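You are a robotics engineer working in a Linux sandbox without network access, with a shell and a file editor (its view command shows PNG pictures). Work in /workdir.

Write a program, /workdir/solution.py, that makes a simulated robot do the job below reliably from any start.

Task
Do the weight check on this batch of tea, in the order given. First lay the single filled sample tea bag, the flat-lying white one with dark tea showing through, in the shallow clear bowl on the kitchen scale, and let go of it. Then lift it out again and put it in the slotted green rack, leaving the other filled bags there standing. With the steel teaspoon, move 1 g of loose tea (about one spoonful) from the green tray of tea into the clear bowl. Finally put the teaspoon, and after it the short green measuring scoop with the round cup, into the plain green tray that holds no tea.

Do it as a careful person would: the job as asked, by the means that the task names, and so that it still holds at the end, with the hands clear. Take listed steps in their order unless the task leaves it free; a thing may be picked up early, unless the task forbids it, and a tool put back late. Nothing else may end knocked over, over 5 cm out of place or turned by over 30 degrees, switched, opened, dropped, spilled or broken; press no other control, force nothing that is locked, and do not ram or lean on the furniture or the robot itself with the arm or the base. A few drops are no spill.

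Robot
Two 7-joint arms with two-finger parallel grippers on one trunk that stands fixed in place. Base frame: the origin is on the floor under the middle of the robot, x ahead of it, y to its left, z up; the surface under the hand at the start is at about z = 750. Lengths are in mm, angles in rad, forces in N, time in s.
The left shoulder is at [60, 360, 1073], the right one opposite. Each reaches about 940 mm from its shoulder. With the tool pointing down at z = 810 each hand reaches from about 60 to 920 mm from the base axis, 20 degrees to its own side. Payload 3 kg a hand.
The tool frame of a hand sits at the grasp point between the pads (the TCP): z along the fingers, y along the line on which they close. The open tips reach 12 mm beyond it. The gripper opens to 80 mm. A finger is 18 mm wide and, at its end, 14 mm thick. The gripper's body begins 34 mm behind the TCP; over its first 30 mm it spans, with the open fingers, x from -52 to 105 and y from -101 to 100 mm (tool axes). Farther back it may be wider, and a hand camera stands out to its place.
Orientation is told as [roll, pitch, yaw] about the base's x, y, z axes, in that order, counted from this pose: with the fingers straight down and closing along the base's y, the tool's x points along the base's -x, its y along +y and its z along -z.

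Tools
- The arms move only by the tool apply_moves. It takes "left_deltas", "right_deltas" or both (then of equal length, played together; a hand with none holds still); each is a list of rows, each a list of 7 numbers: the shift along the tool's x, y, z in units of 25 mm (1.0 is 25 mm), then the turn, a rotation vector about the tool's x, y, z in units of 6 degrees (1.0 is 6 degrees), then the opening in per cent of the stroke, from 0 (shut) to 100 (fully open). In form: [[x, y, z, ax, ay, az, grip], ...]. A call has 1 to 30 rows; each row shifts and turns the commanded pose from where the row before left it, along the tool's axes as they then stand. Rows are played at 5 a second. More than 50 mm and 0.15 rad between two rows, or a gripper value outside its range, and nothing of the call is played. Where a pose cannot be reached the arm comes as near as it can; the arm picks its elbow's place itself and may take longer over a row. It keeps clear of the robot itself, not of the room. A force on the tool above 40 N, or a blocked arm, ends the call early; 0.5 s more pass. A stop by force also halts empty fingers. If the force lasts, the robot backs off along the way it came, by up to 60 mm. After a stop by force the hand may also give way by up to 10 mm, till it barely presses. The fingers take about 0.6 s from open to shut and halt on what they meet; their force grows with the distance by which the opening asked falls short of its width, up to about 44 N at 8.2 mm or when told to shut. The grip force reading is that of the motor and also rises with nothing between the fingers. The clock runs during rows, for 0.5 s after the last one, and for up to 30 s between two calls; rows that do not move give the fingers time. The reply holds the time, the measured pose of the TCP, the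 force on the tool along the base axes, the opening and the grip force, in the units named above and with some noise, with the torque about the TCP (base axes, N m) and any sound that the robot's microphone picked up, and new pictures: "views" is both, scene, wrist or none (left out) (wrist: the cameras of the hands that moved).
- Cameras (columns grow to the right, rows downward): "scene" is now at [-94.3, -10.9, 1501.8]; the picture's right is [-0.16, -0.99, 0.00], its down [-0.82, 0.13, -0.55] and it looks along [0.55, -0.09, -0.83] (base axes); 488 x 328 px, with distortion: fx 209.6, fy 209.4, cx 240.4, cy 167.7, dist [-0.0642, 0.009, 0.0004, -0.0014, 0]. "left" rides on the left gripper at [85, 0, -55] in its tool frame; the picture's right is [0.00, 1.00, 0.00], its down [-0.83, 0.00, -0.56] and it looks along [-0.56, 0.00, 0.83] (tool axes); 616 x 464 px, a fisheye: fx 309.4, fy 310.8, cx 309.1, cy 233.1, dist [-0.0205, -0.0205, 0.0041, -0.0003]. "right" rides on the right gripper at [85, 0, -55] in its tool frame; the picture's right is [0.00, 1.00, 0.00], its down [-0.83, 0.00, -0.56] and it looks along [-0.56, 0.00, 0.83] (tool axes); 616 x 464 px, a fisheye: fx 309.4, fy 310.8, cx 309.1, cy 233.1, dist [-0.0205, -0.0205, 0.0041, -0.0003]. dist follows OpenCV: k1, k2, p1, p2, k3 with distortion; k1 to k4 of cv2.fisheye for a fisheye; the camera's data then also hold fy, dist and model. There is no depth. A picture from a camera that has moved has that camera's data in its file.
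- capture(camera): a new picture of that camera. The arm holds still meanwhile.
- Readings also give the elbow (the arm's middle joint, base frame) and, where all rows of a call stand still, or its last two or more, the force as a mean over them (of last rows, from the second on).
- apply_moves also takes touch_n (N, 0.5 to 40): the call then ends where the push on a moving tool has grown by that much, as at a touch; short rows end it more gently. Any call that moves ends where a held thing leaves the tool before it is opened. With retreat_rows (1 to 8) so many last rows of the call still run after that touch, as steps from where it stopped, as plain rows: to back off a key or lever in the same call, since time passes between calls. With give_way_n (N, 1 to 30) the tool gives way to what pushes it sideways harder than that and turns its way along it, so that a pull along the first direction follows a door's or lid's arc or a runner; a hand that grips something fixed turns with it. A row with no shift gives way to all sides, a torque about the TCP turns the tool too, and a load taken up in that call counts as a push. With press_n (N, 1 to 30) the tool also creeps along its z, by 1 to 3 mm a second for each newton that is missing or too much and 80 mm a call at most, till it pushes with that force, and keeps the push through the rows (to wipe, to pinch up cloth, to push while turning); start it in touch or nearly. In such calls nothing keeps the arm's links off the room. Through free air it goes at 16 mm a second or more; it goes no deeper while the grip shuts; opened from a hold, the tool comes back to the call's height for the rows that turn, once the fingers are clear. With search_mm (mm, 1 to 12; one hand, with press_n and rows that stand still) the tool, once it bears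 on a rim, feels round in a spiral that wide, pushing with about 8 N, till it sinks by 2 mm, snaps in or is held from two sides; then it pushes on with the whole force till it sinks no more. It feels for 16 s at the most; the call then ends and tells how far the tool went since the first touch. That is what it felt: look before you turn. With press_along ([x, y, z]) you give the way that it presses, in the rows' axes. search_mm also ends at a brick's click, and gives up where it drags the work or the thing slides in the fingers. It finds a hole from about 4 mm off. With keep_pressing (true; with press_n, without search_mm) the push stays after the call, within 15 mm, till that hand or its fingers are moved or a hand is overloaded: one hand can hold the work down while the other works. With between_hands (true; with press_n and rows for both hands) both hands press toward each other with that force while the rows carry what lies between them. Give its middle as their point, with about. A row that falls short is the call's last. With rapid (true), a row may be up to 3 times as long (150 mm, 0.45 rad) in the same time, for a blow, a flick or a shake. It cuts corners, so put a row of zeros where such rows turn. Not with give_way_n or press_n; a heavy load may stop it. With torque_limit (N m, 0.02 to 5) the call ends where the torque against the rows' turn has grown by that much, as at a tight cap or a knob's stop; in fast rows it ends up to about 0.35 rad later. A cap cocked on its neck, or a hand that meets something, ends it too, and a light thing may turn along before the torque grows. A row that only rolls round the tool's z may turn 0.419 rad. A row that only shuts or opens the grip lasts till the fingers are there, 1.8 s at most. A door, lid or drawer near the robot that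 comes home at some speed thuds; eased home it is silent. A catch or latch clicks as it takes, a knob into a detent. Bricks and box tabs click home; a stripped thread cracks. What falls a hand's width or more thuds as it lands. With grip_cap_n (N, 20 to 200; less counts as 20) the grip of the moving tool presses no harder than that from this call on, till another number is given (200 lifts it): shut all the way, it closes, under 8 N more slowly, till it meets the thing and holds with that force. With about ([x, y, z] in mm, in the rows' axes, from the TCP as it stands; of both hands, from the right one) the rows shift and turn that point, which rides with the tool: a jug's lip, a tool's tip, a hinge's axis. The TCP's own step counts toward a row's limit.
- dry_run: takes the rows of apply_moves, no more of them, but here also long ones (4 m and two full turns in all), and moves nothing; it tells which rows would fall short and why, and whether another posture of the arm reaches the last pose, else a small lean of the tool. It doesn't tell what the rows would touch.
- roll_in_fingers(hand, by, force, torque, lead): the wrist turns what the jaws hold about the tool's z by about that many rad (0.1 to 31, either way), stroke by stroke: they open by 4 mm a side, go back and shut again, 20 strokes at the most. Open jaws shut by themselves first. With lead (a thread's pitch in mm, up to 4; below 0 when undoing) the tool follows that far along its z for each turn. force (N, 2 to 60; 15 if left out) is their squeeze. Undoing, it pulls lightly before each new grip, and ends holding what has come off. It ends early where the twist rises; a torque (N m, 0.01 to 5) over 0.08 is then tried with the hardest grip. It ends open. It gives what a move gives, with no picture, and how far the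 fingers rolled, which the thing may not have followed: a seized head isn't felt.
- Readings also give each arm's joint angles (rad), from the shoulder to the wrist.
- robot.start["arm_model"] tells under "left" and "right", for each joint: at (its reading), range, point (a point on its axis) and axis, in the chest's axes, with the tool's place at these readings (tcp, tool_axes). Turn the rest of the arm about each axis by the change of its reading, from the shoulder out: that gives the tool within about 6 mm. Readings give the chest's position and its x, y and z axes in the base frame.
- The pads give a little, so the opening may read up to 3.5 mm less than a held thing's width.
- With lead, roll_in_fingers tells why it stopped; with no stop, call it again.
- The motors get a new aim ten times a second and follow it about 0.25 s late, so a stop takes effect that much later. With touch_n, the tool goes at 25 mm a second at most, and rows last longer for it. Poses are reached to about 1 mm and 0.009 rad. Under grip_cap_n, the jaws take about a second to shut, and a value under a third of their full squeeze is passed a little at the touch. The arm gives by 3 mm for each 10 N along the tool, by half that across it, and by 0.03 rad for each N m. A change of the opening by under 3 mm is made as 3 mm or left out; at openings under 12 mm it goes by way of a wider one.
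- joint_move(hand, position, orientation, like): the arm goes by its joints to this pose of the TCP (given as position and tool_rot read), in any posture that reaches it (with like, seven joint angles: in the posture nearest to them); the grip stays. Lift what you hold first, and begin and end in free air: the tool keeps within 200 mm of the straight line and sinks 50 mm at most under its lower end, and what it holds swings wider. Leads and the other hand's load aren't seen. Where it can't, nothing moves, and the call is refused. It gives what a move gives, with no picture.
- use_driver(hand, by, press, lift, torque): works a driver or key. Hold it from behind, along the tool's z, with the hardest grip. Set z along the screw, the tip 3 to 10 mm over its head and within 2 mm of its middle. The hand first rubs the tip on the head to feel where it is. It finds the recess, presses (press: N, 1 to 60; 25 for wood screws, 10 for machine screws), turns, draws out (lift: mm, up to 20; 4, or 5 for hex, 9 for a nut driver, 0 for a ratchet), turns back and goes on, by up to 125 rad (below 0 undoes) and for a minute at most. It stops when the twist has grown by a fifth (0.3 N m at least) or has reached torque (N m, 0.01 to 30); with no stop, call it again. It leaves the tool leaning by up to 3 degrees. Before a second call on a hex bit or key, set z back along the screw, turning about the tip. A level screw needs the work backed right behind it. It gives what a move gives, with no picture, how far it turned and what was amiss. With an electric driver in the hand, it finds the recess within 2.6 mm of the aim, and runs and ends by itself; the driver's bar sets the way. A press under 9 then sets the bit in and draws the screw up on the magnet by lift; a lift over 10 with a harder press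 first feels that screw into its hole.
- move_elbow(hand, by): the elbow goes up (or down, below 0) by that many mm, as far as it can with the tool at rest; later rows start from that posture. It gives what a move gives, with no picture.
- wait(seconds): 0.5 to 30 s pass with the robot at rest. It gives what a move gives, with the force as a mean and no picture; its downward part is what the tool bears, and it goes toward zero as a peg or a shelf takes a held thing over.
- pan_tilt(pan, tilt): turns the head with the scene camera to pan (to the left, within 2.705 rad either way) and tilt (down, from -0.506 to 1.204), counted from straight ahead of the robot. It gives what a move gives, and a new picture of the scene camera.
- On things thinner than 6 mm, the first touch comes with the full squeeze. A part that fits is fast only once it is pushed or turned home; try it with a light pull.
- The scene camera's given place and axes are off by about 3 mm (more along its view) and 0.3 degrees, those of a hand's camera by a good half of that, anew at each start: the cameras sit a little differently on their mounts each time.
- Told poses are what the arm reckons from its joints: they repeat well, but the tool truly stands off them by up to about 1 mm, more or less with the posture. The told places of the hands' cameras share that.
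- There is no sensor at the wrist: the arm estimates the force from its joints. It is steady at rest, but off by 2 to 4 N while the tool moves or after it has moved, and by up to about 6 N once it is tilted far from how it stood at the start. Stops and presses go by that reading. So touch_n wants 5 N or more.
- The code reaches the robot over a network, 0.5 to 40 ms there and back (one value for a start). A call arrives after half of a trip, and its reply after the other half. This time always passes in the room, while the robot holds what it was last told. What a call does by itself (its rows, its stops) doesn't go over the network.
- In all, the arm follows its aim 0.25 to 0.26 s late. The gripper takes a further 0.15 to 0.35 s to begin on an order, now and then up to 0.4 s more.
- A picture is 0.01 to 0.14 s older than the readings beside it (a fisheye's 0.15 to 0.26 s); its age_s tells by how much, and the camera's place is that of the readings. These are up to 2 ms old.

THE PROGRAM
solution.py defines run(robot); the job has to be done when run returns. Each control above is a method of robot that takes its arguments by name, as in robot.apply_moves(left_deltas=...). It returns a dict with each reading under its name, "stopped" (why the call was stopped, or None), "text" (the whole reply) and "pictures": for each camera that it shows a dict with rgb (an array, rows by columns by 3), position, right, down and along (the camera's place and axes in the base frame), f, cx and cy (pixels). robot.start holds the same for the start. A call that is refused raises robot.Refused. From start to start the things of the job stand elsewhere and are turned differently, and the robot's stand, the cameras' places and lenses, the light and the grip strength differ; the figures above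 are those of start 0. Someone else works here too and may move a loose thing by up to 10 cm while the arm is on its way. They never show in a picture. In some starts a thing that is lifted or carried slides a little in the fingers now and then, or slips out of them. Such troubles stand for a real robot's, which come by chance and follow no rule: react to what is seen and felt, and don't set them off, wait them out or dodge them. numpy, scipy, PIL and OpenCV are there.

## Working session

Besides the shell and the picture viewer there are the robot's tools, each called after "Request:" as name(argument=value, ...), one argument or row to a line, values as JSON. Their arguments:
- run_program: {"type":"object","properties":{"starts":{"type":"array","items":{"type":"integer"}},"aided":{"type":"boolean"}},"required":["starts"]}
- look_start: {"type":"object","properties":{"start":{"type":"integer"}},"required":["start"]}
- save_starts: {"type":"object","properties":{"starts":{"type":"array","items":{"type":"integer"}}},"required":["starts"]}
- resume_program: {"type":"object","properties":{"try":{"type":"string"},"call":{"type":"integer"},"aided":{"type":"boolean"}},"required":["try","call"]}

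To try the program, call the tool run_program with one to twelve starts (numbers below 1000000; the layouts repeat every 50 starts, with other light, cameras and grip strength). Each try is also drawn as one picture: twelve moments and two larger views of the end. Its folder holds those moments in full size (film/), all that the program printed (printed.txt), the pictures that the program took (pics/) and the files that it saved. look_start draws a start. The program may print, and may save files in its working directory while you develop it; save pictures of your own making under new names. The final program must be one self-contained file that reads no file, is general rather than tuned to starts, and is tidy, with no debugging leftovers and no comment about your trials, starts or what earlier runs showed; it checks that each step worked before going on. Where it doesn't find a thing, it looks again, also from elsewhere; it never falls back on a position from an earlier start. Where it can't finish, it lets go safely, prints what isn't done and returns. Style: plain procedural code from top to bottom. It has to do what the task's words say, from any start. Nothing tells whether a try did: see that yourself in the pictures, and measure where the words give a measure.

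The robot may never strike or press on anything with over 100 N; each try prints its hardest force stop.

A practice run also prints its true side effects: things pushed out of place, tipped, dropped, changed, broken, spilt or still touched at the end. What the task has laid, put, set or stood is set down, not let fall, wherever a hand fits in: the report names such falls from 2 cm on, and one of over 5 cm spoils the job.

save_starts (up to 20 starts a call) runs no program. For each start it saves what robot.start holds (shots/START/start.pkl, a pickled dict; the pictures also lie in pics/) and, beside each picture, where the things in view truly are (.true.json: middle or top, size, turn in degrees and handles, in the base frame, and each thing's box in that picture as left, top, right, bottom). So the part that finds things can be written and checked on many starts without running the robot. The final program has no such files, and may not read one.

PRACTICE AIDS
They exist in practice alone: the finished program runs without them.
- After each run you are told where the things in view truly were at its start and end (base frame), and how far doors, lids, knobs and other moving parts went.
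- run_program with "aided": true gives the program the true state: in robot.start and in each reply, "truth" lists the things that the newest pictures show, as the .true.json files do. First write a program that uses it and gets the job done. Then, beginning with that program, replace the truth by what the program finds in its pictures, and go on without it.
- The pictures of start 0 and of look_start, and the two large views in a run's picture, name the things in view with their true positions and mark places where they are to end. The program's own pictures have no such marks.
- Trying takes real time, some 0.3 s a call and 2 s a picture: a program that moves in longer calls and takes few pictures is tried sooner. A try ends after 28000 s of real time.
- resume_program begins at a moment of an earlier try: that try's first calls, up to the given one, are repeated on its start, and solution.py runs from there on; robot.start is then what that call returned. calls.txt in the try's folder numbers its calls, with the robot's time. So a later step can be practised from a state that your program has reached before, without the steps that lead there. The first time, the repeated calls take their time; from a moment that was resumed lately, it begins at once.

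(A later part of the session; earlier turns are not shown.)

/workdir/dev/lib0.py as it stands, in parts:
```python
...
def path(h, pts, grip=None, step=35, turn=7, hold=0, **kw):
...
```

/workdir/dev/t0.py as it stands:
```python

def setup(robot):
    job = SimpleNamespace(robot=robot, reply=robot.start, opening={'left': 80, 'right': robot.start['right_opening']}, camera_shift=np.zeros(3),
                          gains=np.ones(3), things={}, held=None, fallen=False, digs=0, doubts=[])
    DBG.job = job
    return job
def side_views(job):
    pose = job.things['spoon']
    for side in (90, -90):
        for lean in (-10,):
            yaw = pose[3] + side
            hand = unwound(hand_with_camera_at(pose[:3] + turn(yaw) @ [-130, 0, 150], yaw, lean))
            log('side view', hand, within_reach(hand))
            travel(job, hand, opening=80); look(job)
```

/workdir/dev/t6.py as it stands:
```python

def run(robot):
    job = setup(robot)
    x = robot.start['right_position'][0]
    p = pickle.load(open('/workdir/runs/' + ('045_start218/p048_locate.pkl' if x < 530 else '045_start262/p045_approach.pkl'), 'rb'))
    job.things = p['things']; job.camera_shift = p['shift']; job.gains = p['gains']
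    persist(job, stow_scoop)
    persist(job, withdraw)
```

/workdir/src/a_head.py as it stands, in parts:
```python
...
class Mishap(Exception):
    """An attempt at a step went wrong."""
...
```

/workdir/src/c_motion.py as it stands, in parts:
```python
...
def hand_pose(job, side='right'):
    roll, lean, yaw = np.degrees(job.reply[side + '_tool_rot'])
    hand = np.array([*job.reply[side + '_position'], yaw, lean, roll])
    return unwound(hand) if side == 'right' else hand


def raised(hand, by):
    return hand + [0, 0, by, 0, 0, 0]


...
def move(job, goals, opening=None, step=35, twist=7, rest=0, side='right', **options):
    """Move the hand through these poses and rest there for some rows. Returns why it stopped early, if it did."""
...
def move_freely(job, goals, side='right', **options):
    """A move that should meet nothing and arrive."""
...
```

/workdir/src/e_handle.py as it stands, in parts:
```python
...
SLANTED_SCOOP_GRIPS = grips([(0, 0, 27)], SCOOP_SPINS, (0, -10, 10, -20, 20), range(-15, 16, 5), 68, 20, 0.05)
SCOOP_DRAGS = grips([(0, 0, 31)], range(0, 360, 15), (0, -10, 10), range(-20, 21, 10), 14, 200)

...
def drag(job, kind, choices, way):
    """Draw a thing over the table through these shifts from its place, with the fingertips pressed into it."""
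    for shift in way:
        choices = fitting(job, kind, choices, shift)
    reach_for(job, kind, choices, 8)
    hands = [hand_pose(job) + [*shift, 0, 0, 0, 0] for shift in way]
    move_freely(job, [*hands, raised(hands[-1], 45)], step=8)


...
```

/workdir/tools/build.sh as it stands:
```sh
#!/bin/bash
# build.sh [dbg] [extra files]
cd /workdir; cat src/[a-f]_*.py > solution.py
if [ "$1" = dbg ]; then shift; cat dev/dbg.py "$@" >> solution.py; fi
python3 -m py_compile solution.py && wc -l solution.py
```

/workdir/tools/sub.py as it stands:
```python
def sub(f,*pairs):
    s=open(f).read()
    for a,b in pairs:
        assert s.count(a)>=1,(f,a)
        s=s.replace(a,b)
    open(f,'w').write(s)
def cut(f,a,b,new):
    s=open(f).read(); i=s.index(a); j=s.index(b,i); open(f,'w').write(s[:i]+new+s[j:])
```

Request:
resume_program(
  try="045_start262",
  call=269,
)

```text
start 262: the program ran to its end; ended at 556 s after 115 calls; force stops 0; side effects: none; picture: runs/048_start262/film.png
truly, at the start (base frame, mm): sample tea bag middle [590.0, 67.0, 757.0], turned -90.0 degrees; weighing bowl middle [729.0, -314.0, 801.0], turned -90.0 degrees; slotted rack middle [801.0, 265.0, 781.0], turned -90.0 degrees; teaspoon middle [582.0, -112.0, 757.0], turned -76.0 degrees; tea tray middle [802.0, -130.0, 780.0], turned -89.0 degrees; bright green tray middle [791.0, 36.0, 780.0], turned -87.0 degrees; measuring scoop middle [541.0, -480.0, 763.0], turned 101.0 degrees; tare button middle [639.0, -301.0, 772.0], slid to -0.0 (shut 0.0, open 2.0); power button middle [645.0, -281.0, 772.0], slid to -0.0 (shut 0.0, open 2.0); filled tea bag middle [703.0, 173.0, 825.0], turned -89.0 degrees; filled tea bag middle [723.0, 173.0, 825.0],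 turned -90.0 degrees; filled tea bag middle [740.0, 173.0, 824.0], turned -89.0 degrees; kitchen scale middle [706.0, -308.0, 766.0], turned -105.0 degrees; filled tea bag middle [757.0, 172.0, 826.0], turned -90.0 degrees; filled tea bag middle [710.0, 249.0, 825.0], turned -89.0 degrees; filled tea bag middle [727.0, 248.0, 826.0], turned -91.0 degrees
truly, at the end (base frame, mm): sample tea bag middle [637.0, 204.0, 781.0]; weighing bowl middle [729.0, -314.0, 801.0], turned -90.0 degrees; slotted rack middle [801.0, 265.0, 781.0], turned -90.0 degrees; teaspoon middle [779.0, 9.0, 761.0], turned 3.0 degrees; tea tray middle [802.0, -130.0, 780.0], turned -89.0 degrees; bright green tray middle [791.0, 36.0, 780.0], turned -87.0 degrees; measuring scoop middle [715.0, 30.0, 767.0], turned -15.0 degrees; kitchen scale middle [706.0, -308.0, 766.0], turned -105.0 degrees; empty tea bag middle [677.0, -457.0, 758.0]; empty tea bag middle [687.0, -466.0, 757.0]; pink basket middle [747.0, -463.0, 786.0], turned -91.0 degrees; empty tea bag middle [766.0, -466.0, 797.0]; bag bundle middle [795.0, -464.0, 798.0], turned -91.0 degrees
truly, parts that move: tare button slides from 0 (shut) to 2 (open) mm: -0 at the start, -0 to -0 on the way, -0 at the end; power button slides from 0 (shut) to 2 (open) mm: -0 at the start, -0 to -0 on the way, -0 at the end
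stow_scoop: the hand did not get there
stow_scoop: the fingers met something above the scoop
stow_scoop: the fingers met something above the scoop
stow_scoop: the fingers met something above the scoop
stow_scoop: the fingers met something above the scoop
```

```bash
cd /workdir; cut -c1-200 runs/048_start262/log.txt | grep -v "plain tray \[" | head -20
```

```text
 390.3   recover -> None hand [ 600.2 -200.4 1030.2    0.     0.1    0. ] open 80.1 f 0 elbow [ 166. -330. 1380.]
 399.8   spot pic scoop [ 542.4 -491.   750.   100.5] 130 -> ([ 542.8 -491.1  750.   107.7] 0.25) p2
 399.8   choose_grip scoop .. -> None 
 399.8     choose_grip scoop .. -> grip([ 0.  0. 31.] spin 255 lean -10 roll 0) 
 406.1     spot pic scoop [ 542.8 -491.1  750.   107.7] 120 -> ([ 540.5 -491.3  750.   108.2] 0.21) p3
 406.1    approach scoop .. -> grip([ 0.  0. 31.] spin 255 lean -10 roll 0) hand [ 543.2 -490.7  836.5    2.6   -9.8   -0.1] open 13.8 f 0 elbow [ 221. -397. 1355.]
 410.4    move [array([ 541.6, -491.2,  773. ,    3. ,  -10. ,    0. ])] -> stopped in row 4 (right hand): the force on the tool changed by as muc hand [ 541.8 -491.   788.4    3.1  -10.2   -0.1] F [-
 410.4   drag scoop .. .. !! Mishap('the fingers met something above the scoop')
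 412.4   recover -> None hand [ 541.8 -491.2  828.3    3.1  -10.2   -0.1] open 13.8 f 0 elbow [ 226. -400. 1351.]
 423.7   spot pic scoop [ 541.6 -491.2  750.   108. ] 130 -> ([ 543.9 -493.9  750.   107.5] 0.25) p5
 423.7   choose_grip scoop .. -> None 
 423.7     choose_grip scoop .. -> grip([ 0.  0. 31.] spin 255 lean -10 roll 0) 
 430.2     spot pic scoop [ 543.9 -493.9  750.   107.5] 120 -> ([ 541.4 -494.2  750.   107.7] 0.21) p6
 430.2    approach scoop .. -> grip([ 0.  0. 31.] spin 255 lean -10 roll 0) hand [ 543.9 -493.6  835.7    2.3   -9.9   -0.2] open 14.6 f 0 elbow [ 224. -393. 1354.]
 434.5    move [array([ 542.7, -494. ,  773. ,    2.6,  -10. ,    0. ])] -> stopped in row 4 (right hand): the force on the tool changed by as muc hand [ 542.8 -494.1  788.5    2.6  -10.1    0.2] F [-
 434.5   drag scoop .. .. !! Mishap('the fingers met something above the scoop')
 436.5   recover -> None hand [ 542.5 -494.7  828.2    2.6  -10.1    0.2] open 14.6 f 0 elbow [ 228. -397. 1351.]
 446.4   spot pic scoop [ 542.7 -494.   750.   107.6] 130 -> ([ 544.1 -491.6  750.   107.8] 0.25) p8
 446.4   choose_grip scoop .. -> None 
 446.4     choose_grip scoop .. -> grip([ 0.  0. 31.] spin 255 lean -10 roll 0) 
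```

```bash
cd /workdir; sed -i 's/grips(\[(0, 0, 31)\], range(0, 360, 15), (0, -10, 10), range(-20, 21, 10), 14, 200)/grips([(0, 0, 28), (0, 0, 31)], range(0, 360, 15), (0, -10, 10), range(-20, 21, 10), 8, 200)/' src/e_handle.py; grep -n "^SCOOP_DRAGS" src/e_handle.py; tools/build.sh dbg dev/t0.py dev/t6.py; grep "move \[" runs/048_start262/log.txt | cut -c150-200; grep -c . runs/048_start262/log.txt; tail -14 runs/048_start262/log.txt | cut -c1-130 | head -8
```

```text
27:SCOOP_DRAGS = grips([(0, 0, 28), (0, 0, 31)], range(0, 360, 15), (0, -10, 10), range(-20, 21, 10), 8, 200)
1292 solution.py
nd [ 541.8 -491.   788.4    3.1  -10.2   -0.1] F [-
nd [ 542.8 -494.1  788.5    2.6  -10.1    0.2] F [-
nd [ 543.4 -492.1  788.3    3.3   -9.8    0. ] F [-
nd [ 544.  -489.1  788.4    4.7  -10.1    0. ] F [-
53
 506.6   survey ['scoop'] -> None {'tea tray': [801.0, -129.0, 750.0, 1.0], 'plain tray': [789.0, 38.0, 750.0, 3.0], 'rack': [632.
 517.3   spot pic scoop [ 554.1 -317.6  750.    71.5] 130 -> ([ 553.5 -316.8  750.    72.3] 0.25) p20
 517.3   choose_grip scoop .. -> grip([ 0.  0. 27.] spin 54 lean 10 roll -5) 
 517.3   choose_grip scoop .. -> grip([ 0.  0. 27.] spin 54 lean 10 roll -5) 
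 517.3     choose_grip scoop .. -> grip([ 0.  0. 27.] spin 54 lean 10 roll -5) 
 524.2     spot pic scoop [ 553.5 -316.8  750.    72.3] 120 -> ([ 554.8 -318.4  750.    71.2] 0.23) p21
 524.2    approach scoop .. -> grip([ 0.  0. 27.] spin 54 lean 10 roll -5) hand [ 553.7 -317.2  832.8  126.5    9.8   -4.8] open 6
 533.3   pick_up scoop .. -> None hand [ 559.8 -317.7  836.8  125.9   10.    -4.9] open 49.4 f 17 elbow [ 226. -353. 1354.]
```

Request:
resume_program(
  try="045_start262",
  call=269,
)

```text
start 262: the program ran to its end; ended at 1060 s after 456 calls; force stops 0; side effects: scoop is still touched; picture: runs/049_start262/film.png
truly, at the start (base frame, mm): sample tea bag middle [590.0, 67.0, 757.0], turned -90.0 degrees; weighing bowl middle [729.0, -314.0, 801.0], turned -90.0 degrees; slotted rack middle [801.0, 265.0, 781.0], turned -90.0 degrees; teaspoon middle [582.0, -112.0, 757.0], turned -76.0 degrees; tea tray middle [802.0, -130.0, 780.0], turned -89.0 degrees; bright green tray middle [791.0, 36.0, 780.0], turned -87.0 degrees; measuring scoop middle [541.0, -480.0, 763.0], turned 101.0 degrees; tare button middle [639.0, -301.0, 772.0], slid to -0.0 (shut 0.0, open 2.0); power button middle [645.0, -281.0, 772.0], slid to -0.0 (shut 0.0, open 2.0); filled tea bag middle [703.0, 173.0, 825.0], turned -89.0 degrees; filled tea bag middle [723.0, 173.0, 825.0], turned -90.0 degrees; filled tea bag middle [740.0, 173.0, 824.0], turned -89.0 degrees; kitchen scale middle [706.0, -308.0, 766.0], turned -105.0 degrees; filled tea bag middle [757.0, 172.0, 826.0], turned -90.0 degrees; filled tea bag middle [710.0, 249.0, 825.0], turned -89.0 degrees; filled tea bag middle [727.0, 248.0, 826.0], turned -91.0 degrees
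truly, at the end (base frame, mm): sample tea bag middle [637.0, 204.0, 781.0]; weighing bowl middle [729.0, -314.0, 801.0], turned -90.0 degrees; slotted rack middle [801.0, 265.0, 781.0], turned -90.0 degrees; teaspoon middle [779.0, 9.0, 761.0], turned 3.0 degrees; tea tray middle [802.0, -130.0, 780.0], turned -89.0 degrees; bright green tray middle [791.0, 36.0, 780.0], turned -87.0 degrees; measuring scoop middle [155.0, -85.0, 58.0], turned -75.0 degrees; kitchen scale middle [706.0, -308.0, 766.0], turned -105.0 degrees; empty tea bag middle [677.0, -457.0, 758.0]; empty tea bag middle [687.0, -466.0, 757.0]; pink basket middle [747.0, -463.0, 786.0], turned -91.0 degrees; empty tea bag middle [766.0, -466.0, 797.0]; bag bundle middle [795.0, -464.0, 798.0], turned -91.0 degrees
truly, parts that move: tare button slides from 0 (shut) to 2 (open) mm: -0 at the start, -0 to -0 on the way, -0 at the end; power button slides from 0 (shut) to 2 (open) mm: -0 at the start, -0 to -0 on the way, -0 at the end
stow_scoop: the hand did not get there
stow_scoop: the scoop cannot be found
stow_scoop: the scoop cannot be found
stow_scoop: the scoop cannot be found
stow_scoop: the scoop cannot be found
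stow_scoop: the scoop cannot be found
stow_scoop: the scoop cannot be found
stow_scoop: the scoop cannot be found
stow_scoop: the scoop cannot be found
stow_scoop: the scoop cannot be found
stow_scoop: the scoop cannot be found
stow_scoop: the scoop cannot be found
```

```bash
cd /workdir; grep -v "plain tray \[\|choose_" runs/049_start262/log.txt | sed 's/stopped in row.*muc//; s/elbow.*//; s/  */ /g' | cut -c1-150 | head -14
```

```text
 390.4 recover -> None hand [ 599.9 -200.4 1029.8 -0.1 0.1 0.2] open 80.1 f 0 
 398.4 spot pic scoop [ 542.4 -491. 750. 100.5] 130 -> ([ 542.3 -491. 750. 107.4] 0.25) p2
 405.6 spot pic scoop [ 542.3 -491. 750. 107.4] 120 -> ([ 540.1 -491.4 750. 108.1] 0.21) p3
 405.6 approach scoop .. -> grip([ 0. 0. 28.] spin 255 lean -10 roll 0) hand [ 542. -490.4 833.9 2.5 -9.5 -0.1] open 7.5 f 0 
 410.0 move [array([ 541.2, -491.2, 770. , 2.8, -10. , 0. ])] -> hand [ 541.4 -490.7 781.4 2.6 -10.2 0. ] F [-0.4, 0.0, 2.5] open 7.0
 415.1 drag scoop .. .. -> None 
 417.6 spot pic scoop [ 541.2 -491.2 750. 107.8] 130 -> ([ 648.5 -545.3 750. 143.9] -0.53) p4
 455.9 survey ['scoop'] !! Mishap('the scoop cannot be found')
 467.5 recover -> None hand [ 479.5 -449.7 959.9 -0.2 15. -0.2] open 13.0 f 0 
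 477.4 spot pic scoop [ 541.2 -491.2 750. 107.8] 130 -> ([ 649.4 -535.1 750. 158.5] -0.49) p17
 515.9 survey ['scoop'] !! Mishap('the scoop cannot be found')
 526.7 recover -> None hand [ 479.7 -449.5 959.1 -0.2 14.8 0.2] open 14.0 f 0 
 537.2 spot pic scoop [ 541.2 -491.2 750. 107.8] 130 -> ([ 648.8 -533.5 750. 160. ] -0.50) p30
 575.0 survey ['scoop'] !! Mishap('the scoop cannot be found')
```

```bash
cd /workdir; cat > /tmp/e.py <<'E'
import sys; sys.path.insert(0,'tools')
from sub import *
sub('src/e_handle.py',('range(-20, 21, 10), 8, 200)','range(-20, 21, 10), 6, 200)'),
('''    hands = [hand_pose(job) + [*shift, 0, 0, 0, 0] for shift in way]
    move_freely(job, [*hands, raised(hands[-1], 45)], step=8)
''','''    stopped = move(job, [hand_pose(job) + [*shift, 0, 0, 0, 0] for shift in way], step=8)
    job.things[kind] = job.things[kind] + [*way[-1], 0, 0]
    move(job, [], opening=0, rest=4)
    if stopped:
        raise Mishap(stopped)
    move_freely(job, [raised(hand_pose(job), 45)], step=8)
'''))
E
python3 /tmp/e.py; tools/build.sh dbg dev/t0.py dev/t6.py
```

```text
1296 solution.py
```

Request:
resume_program(
  try="045_start262",
  call=269,
)

```text
start 262: the program ran to its end; ended at 458 s after 49 calls; force stops 0; side effects: none; picture: runs/050_start262/film.png
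truly, at the start (base frame, mm): sample tea bag middle [590.0, 67.0, 757.0], turned -90.0 degrees; weighing bowl middle [729.0, -314.0, 801.0], turned -90.0 degrees; slotted rack middle [801.0, 265.0, 781.0], turned -90.0 degrees; teaspoon middle [582.0, -112.0, 757.0], turned -76.0 degrees; tea tray middle [802.0, -130.0, 780.0], turned -89.0 degrees; bright green tray middle [791.0, 36.0, 780.0], turned -87.0 degrees; measuring scoop middle [541.0, -480.0, 763.0], turned 101.0 degrees; tare button middle [639.0, -301.0, 772.0], slid to -0.0 (shut 0.0, open 2.0); power button middle [645.0, -281.0, 772.0], slid to -0.0 (shut 0.0, open 2.0); filled tea bag middle [703.0, 173.0, 825.0], turned -89.0 degrees; filled tea bag middle [723.0, 173.0, 825.0], turned -90.0 degrees; filled tea bag middle [740.0, 173.0, 824.0], turned -89.0 degrees; kitchen scale middle [706.0, -308.0, 766.0], turned -105.0 degrees; filled tea bag middle [757.0, 172.0, 826.0], turned -90.0 degrees; filled tea bag middle [710.0, 249.0, 825.0], turned -89.0 degrees; filled tea bag middle [727.0, 248.0, 826.0], turned -91.0 degrees
truly, at the end (base frame, mm): sample tea bag middle [637.0, 204.0, 781.0]; weighing bowl middle [729.0, -314.0, 801.0], turned -90.0 degrees; slotted rack middle [801.0, 265.0, 781.0], turned -90.0 degrees; teaspoon middle [779.0, 9.0, 761.0], turned 3.0 degrees; tea tray middle [802.0, -130.0, 780.0], turned -89.0 degrees; bright green tray middle [790.0, 36.0, 780.0], turned -87.0 degrees; measuring scoop middle [714.0, 38.0, 767.0], turned 21.0 degrees; kitchen scale middle [706.0, -308.0, 766.0], turned -105.0 degrees; empty tea bag middle [677.0, -457.0, 758.0]; empty tea bag middle [687.0, -466.0, 757.0]; pink basket middle [747.0, -463.0, 786.0], turned -91.0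 degrees; empty tea bag middle [766.0, -466.0, 797.0]; bag bundle middle [795.0, -464.0, 798.0], turned -91.0 degrees
truly, parts that move: tare button slides from 0 (shut) to 2 (open) mm: -0 at the start, -0 to -0 on the way, -0 at the end; power button slides from 0 (shut) to 2 (open) mm: -0 at the start, -0 to -0 on the way, -0 at the end
stow_scoop: the hand did not get there
```

Request:
resume_program(
  try="045_start218",
  call=271,
)

```text
start 218: the program ran to its end; ended at 485 s after 34 calls; force stops 0; side effects: none; picture: runs/051_start218/film.png
truly, at the start (base frame, mm): sample tea bag middle [490.0, 17.0, 757.0], turned -90.0 degrees; weighing bowl middle [629.0, -364.0, 801.0], turned -90.0 degrees; slotted rack middle [701.0, 215.0, 781.0], turned -90.0 degrees; teaspoon middle [443.0, -277.0, 757.0], turned -104.0 degrees; tea tray middle [702.0, -180.0, 780.0], turned -88.0 degrees; bright green tray middle [691.0, -14.0, 780.0], turned -87.0 degrees; measuring scoop middle [439.0, -522.0, 763.0], turned -66.0 degrees; filled tea bag middle [603.0, 123.0, 825.0], turned -89.0 degrees; filled tea bag middle [623.0, 124.0, 825.0], turned -90.0 degrees; filled tea bag middle [640.0, 123.0, 824.0], turned -89.0 degrees; filled tea bag middle [657.0, 122.0, 826.0], turned -90.0 degrees; filled tea bag middle [678.0, 123.0, 825.0], turned -91.0 degrees; filled tea bag middle [695.0, 123.0, 825.0], turned -90.0 degrees; filled tea bag middle [717.0, 124.0, 824.0], turned -91.0 degrees; filled tea bag middle [610.0, 200.0, 825.0], turned -89.0 degrees; filled tea bag middle [734.0, 121.0, 827.0], turned -91.0 degrees
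truly, at the end (base frame, mm): sample tea bag middle [546.0, 166.0, 781.0]; weighing bowl middle [629.0, -364.0, 801.0], turned -90.0 degrees; slotted rack middle [701.0, 216.0, 781.0], turned -90.0 degrees; teaspoon middle [721.0, -39.0, 761.0], turned 2.0 degrees; tea tray middle [702.0, -180.0, 780.0], turned -88.0 degrees; bright green tray middle [691.0, -14.0, 780.0], turned -87.0 degrees; measuring scoop middle [617.0, -17.0, 767.0], turned -173.0 degrees; power button middle [545.0, -331.0, 772.0], slid to -0.0 (shut 0.0, open 2.0); tare button middle [539.0, -351.0, 772.0], slid to -0.0 (shut 0.0, open 2.0); kitchen scale middle [606.0, -358.0, 766.0], turned -105.0 degrees; empty tea bag middle [576.0, -502.0, 756.0]; empty tea bag middle [577.0, -506.0, 758.0]; empty tea bag middle [587.0, -516.0, 757.0]; empty tea bag middle [666.0, -515.0, 797.0]; pink basket middle [647.0, -512.0, 786.0], turned -91.0 degrees; bag bundle middle [695.0, -514.0, 798.0], turned -91.0 degrees
truly, parts that move: tare button slides from 0 (shut) to 2 (open) mm: -0 at the start, -0 to -0 on the way, -0 at the end; power button slides from 0 (shut) to 2 (open) mm: -0 at the start, -0 to -0 on the way, -0 at the end
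```

```bash
cd /workdir; for d in 050_start262 051_start218; do grep -v "plain tray \[\|choose_" runs/$d/log.txt | sed 's/stopped in row.*muc//; s/elbow.*//; s/  */ /g' | cut -c1-150 | head -12; done
```

```text
 390.4 recover -> None hand [ 599.9 -200.4 1029.8 -0.1 0.1 0.2] open 80.1 f 0 
 398.5 spot pic scoop [ 542.4 -491. 750. 100.5] 130 -> ([ 543. -490.9 750. 108. ] 0.25) p2
 406.5 spot pic scoop [ 543. -490.9 750. 108. ] 120 -> ([ 540.4 -491.1 750. 107.9] 0.21) p3
 406.5 approach scoop .. -> grip([ 0. 0. 28.] spin 255 lean -10 roll 0) hand [ 543. -490.8 833. 3.1 -9.9 -0.2] open 6.8 f 0 
 410.9 move [array([ 541.7, -491. , 770. , 3. , -10. , 0. ])] -> hand [ 542.4 -491.2 781.4 3. -9.7 0.3] F [-1.7, 1.3, -1.3] open 6.5
 418.3 drag scoop .. .. -> None 
 420.3 spot pic scoop [ 538.5 -371. 750. 108. ] 130 -> ([ 538.2 -376.6 750. 100.9] 0.25) p4
 427.0 spot pic scoop [ 538.2 -376.6 750. 100.9] 120 -> ([ 539.3 -378.2 750. 100.8] 0.23) p5
 427.0 approach scoop .. -> grip([ 0. 0. 27.] spin 18 lean 10 roll 0) hand [ 538.6 -377. 831.9 118.9 9.7 0. ] open 68.1 f 0 
 436.1 pick_up scoop .. -> None hand [ 559.5 -377.9 837.6 119.3 9.6 0.1] open 48.9 f 18 
 448.9 set_down [701.8 32.3 782.2 38.8 5. 0. ] -> None hand [700.9 32.1 827. 39. 5. 0. ] open 58.8 f 0 
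 452.1 spot pic scoop [703. 34.1 753. 20.5] 130 -> ([701.4 34.1 753. 0. ] 0.24) p7
 444.5 spot pic scoop [ 435.1 -507.9 750. -65.7] 130 -> ([ 434.2 -510.2 750. -66.9] 0.25) p2
 452.0 spot pic scoop [ 434.2 -510.2 750. -66.9] 120 -> ([ 436.7 -510.7 750. -65.6] 0.25) p3
 452.0 approach scoop .. -> grip([ 0. 0. 27.] spin 234 lean 10 roll 0) hand [ 434. -510.4 831.9 167. 9.8 -0.1] open 68.0 f 0 
 461.1 pick_up scoop .. -> None hand [ 453. -510.9 836.3 167.4 9.8 -0.1] open 49.0 f 20 
 475.5 set_down [626.8 -17.8 782.1 57.1 5. 0. ] -> None hand [627.3 -18.3 826.7 56.7 5.1 0. ] open 59.0 f 0 
 479.2 spot pic scoop [ 628.6 -16.3 753. -177.3] 130 -> ([628.8 -15.1 753. 0. ] 0.29) p5
 479.2 persist stow_scoop -> True 
 481.9 recover -> None hand [672.9 -16.9 908. -0.1 15. -0.1] open 80.0 f 0 
 484.8 persist withdraw -> True 
```

```bash
cd /workdir; ls; ls src dev tools; cat tools/build.sh; wc -l src/*.py; awk 'length>120' src/*.py; ls runs | tail -15
```

```text
__pycache__
dev
log.txt
pics
runs
shots
solution.py
src
start0
tools
view
dev:
dbg.py
e1.py
e10.py
e2.py
e3.py
e4.py
e5.py
e6.py
e7.py
e8.py
e9.py
lib0.py
scale.py
solution_run023_dbg.py
state4.pkl
t0.py
t1.py
t2.py
t3.py
t4.py
t5.py
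t6.py

src:
a_head.py
b_vision.py
c_motion.py
d_find.py
e_handle.py
f_steps.py

tools:
brief.py
build.sh
cam.py
cnt.py
cov.py
cs.py
disp.py
dump.py
ev.py
fin.py
jt.py
lg.py
m.py
maps.py
mc.py
mc2.py
mont.py
mv.py
mv2.py
pk.py
plan.py
rect.py
rim.py
roll.py
slips.py
sp.py
sub.py
tray.py
vt.py
vt2.py
#!/bin/bash
# build.sh [dbg] [extra files]
cd /workdir; cat src/[a-f]_*.py > solution.py
if [ "$1" = dbg ]; then shift; cat dev/dbg.py "$@" >> solution.py; fi
python3 -m py_compile solution.py && wc -l solution.py
  228 src/a_head.py
   98 src/b_vision.py
  108 src/c_motion.py
  127 src/d_find.py
  250 src/e_handle.py
  388 src/f_steps.py
 1199 total
045_start213
045_start214
045_start215
045_start216
045_start217
045_start218
045_start219
045_start257
045_start262
046_start262
047_start262
048_start262
049_start262
050_start262
051_start218
```

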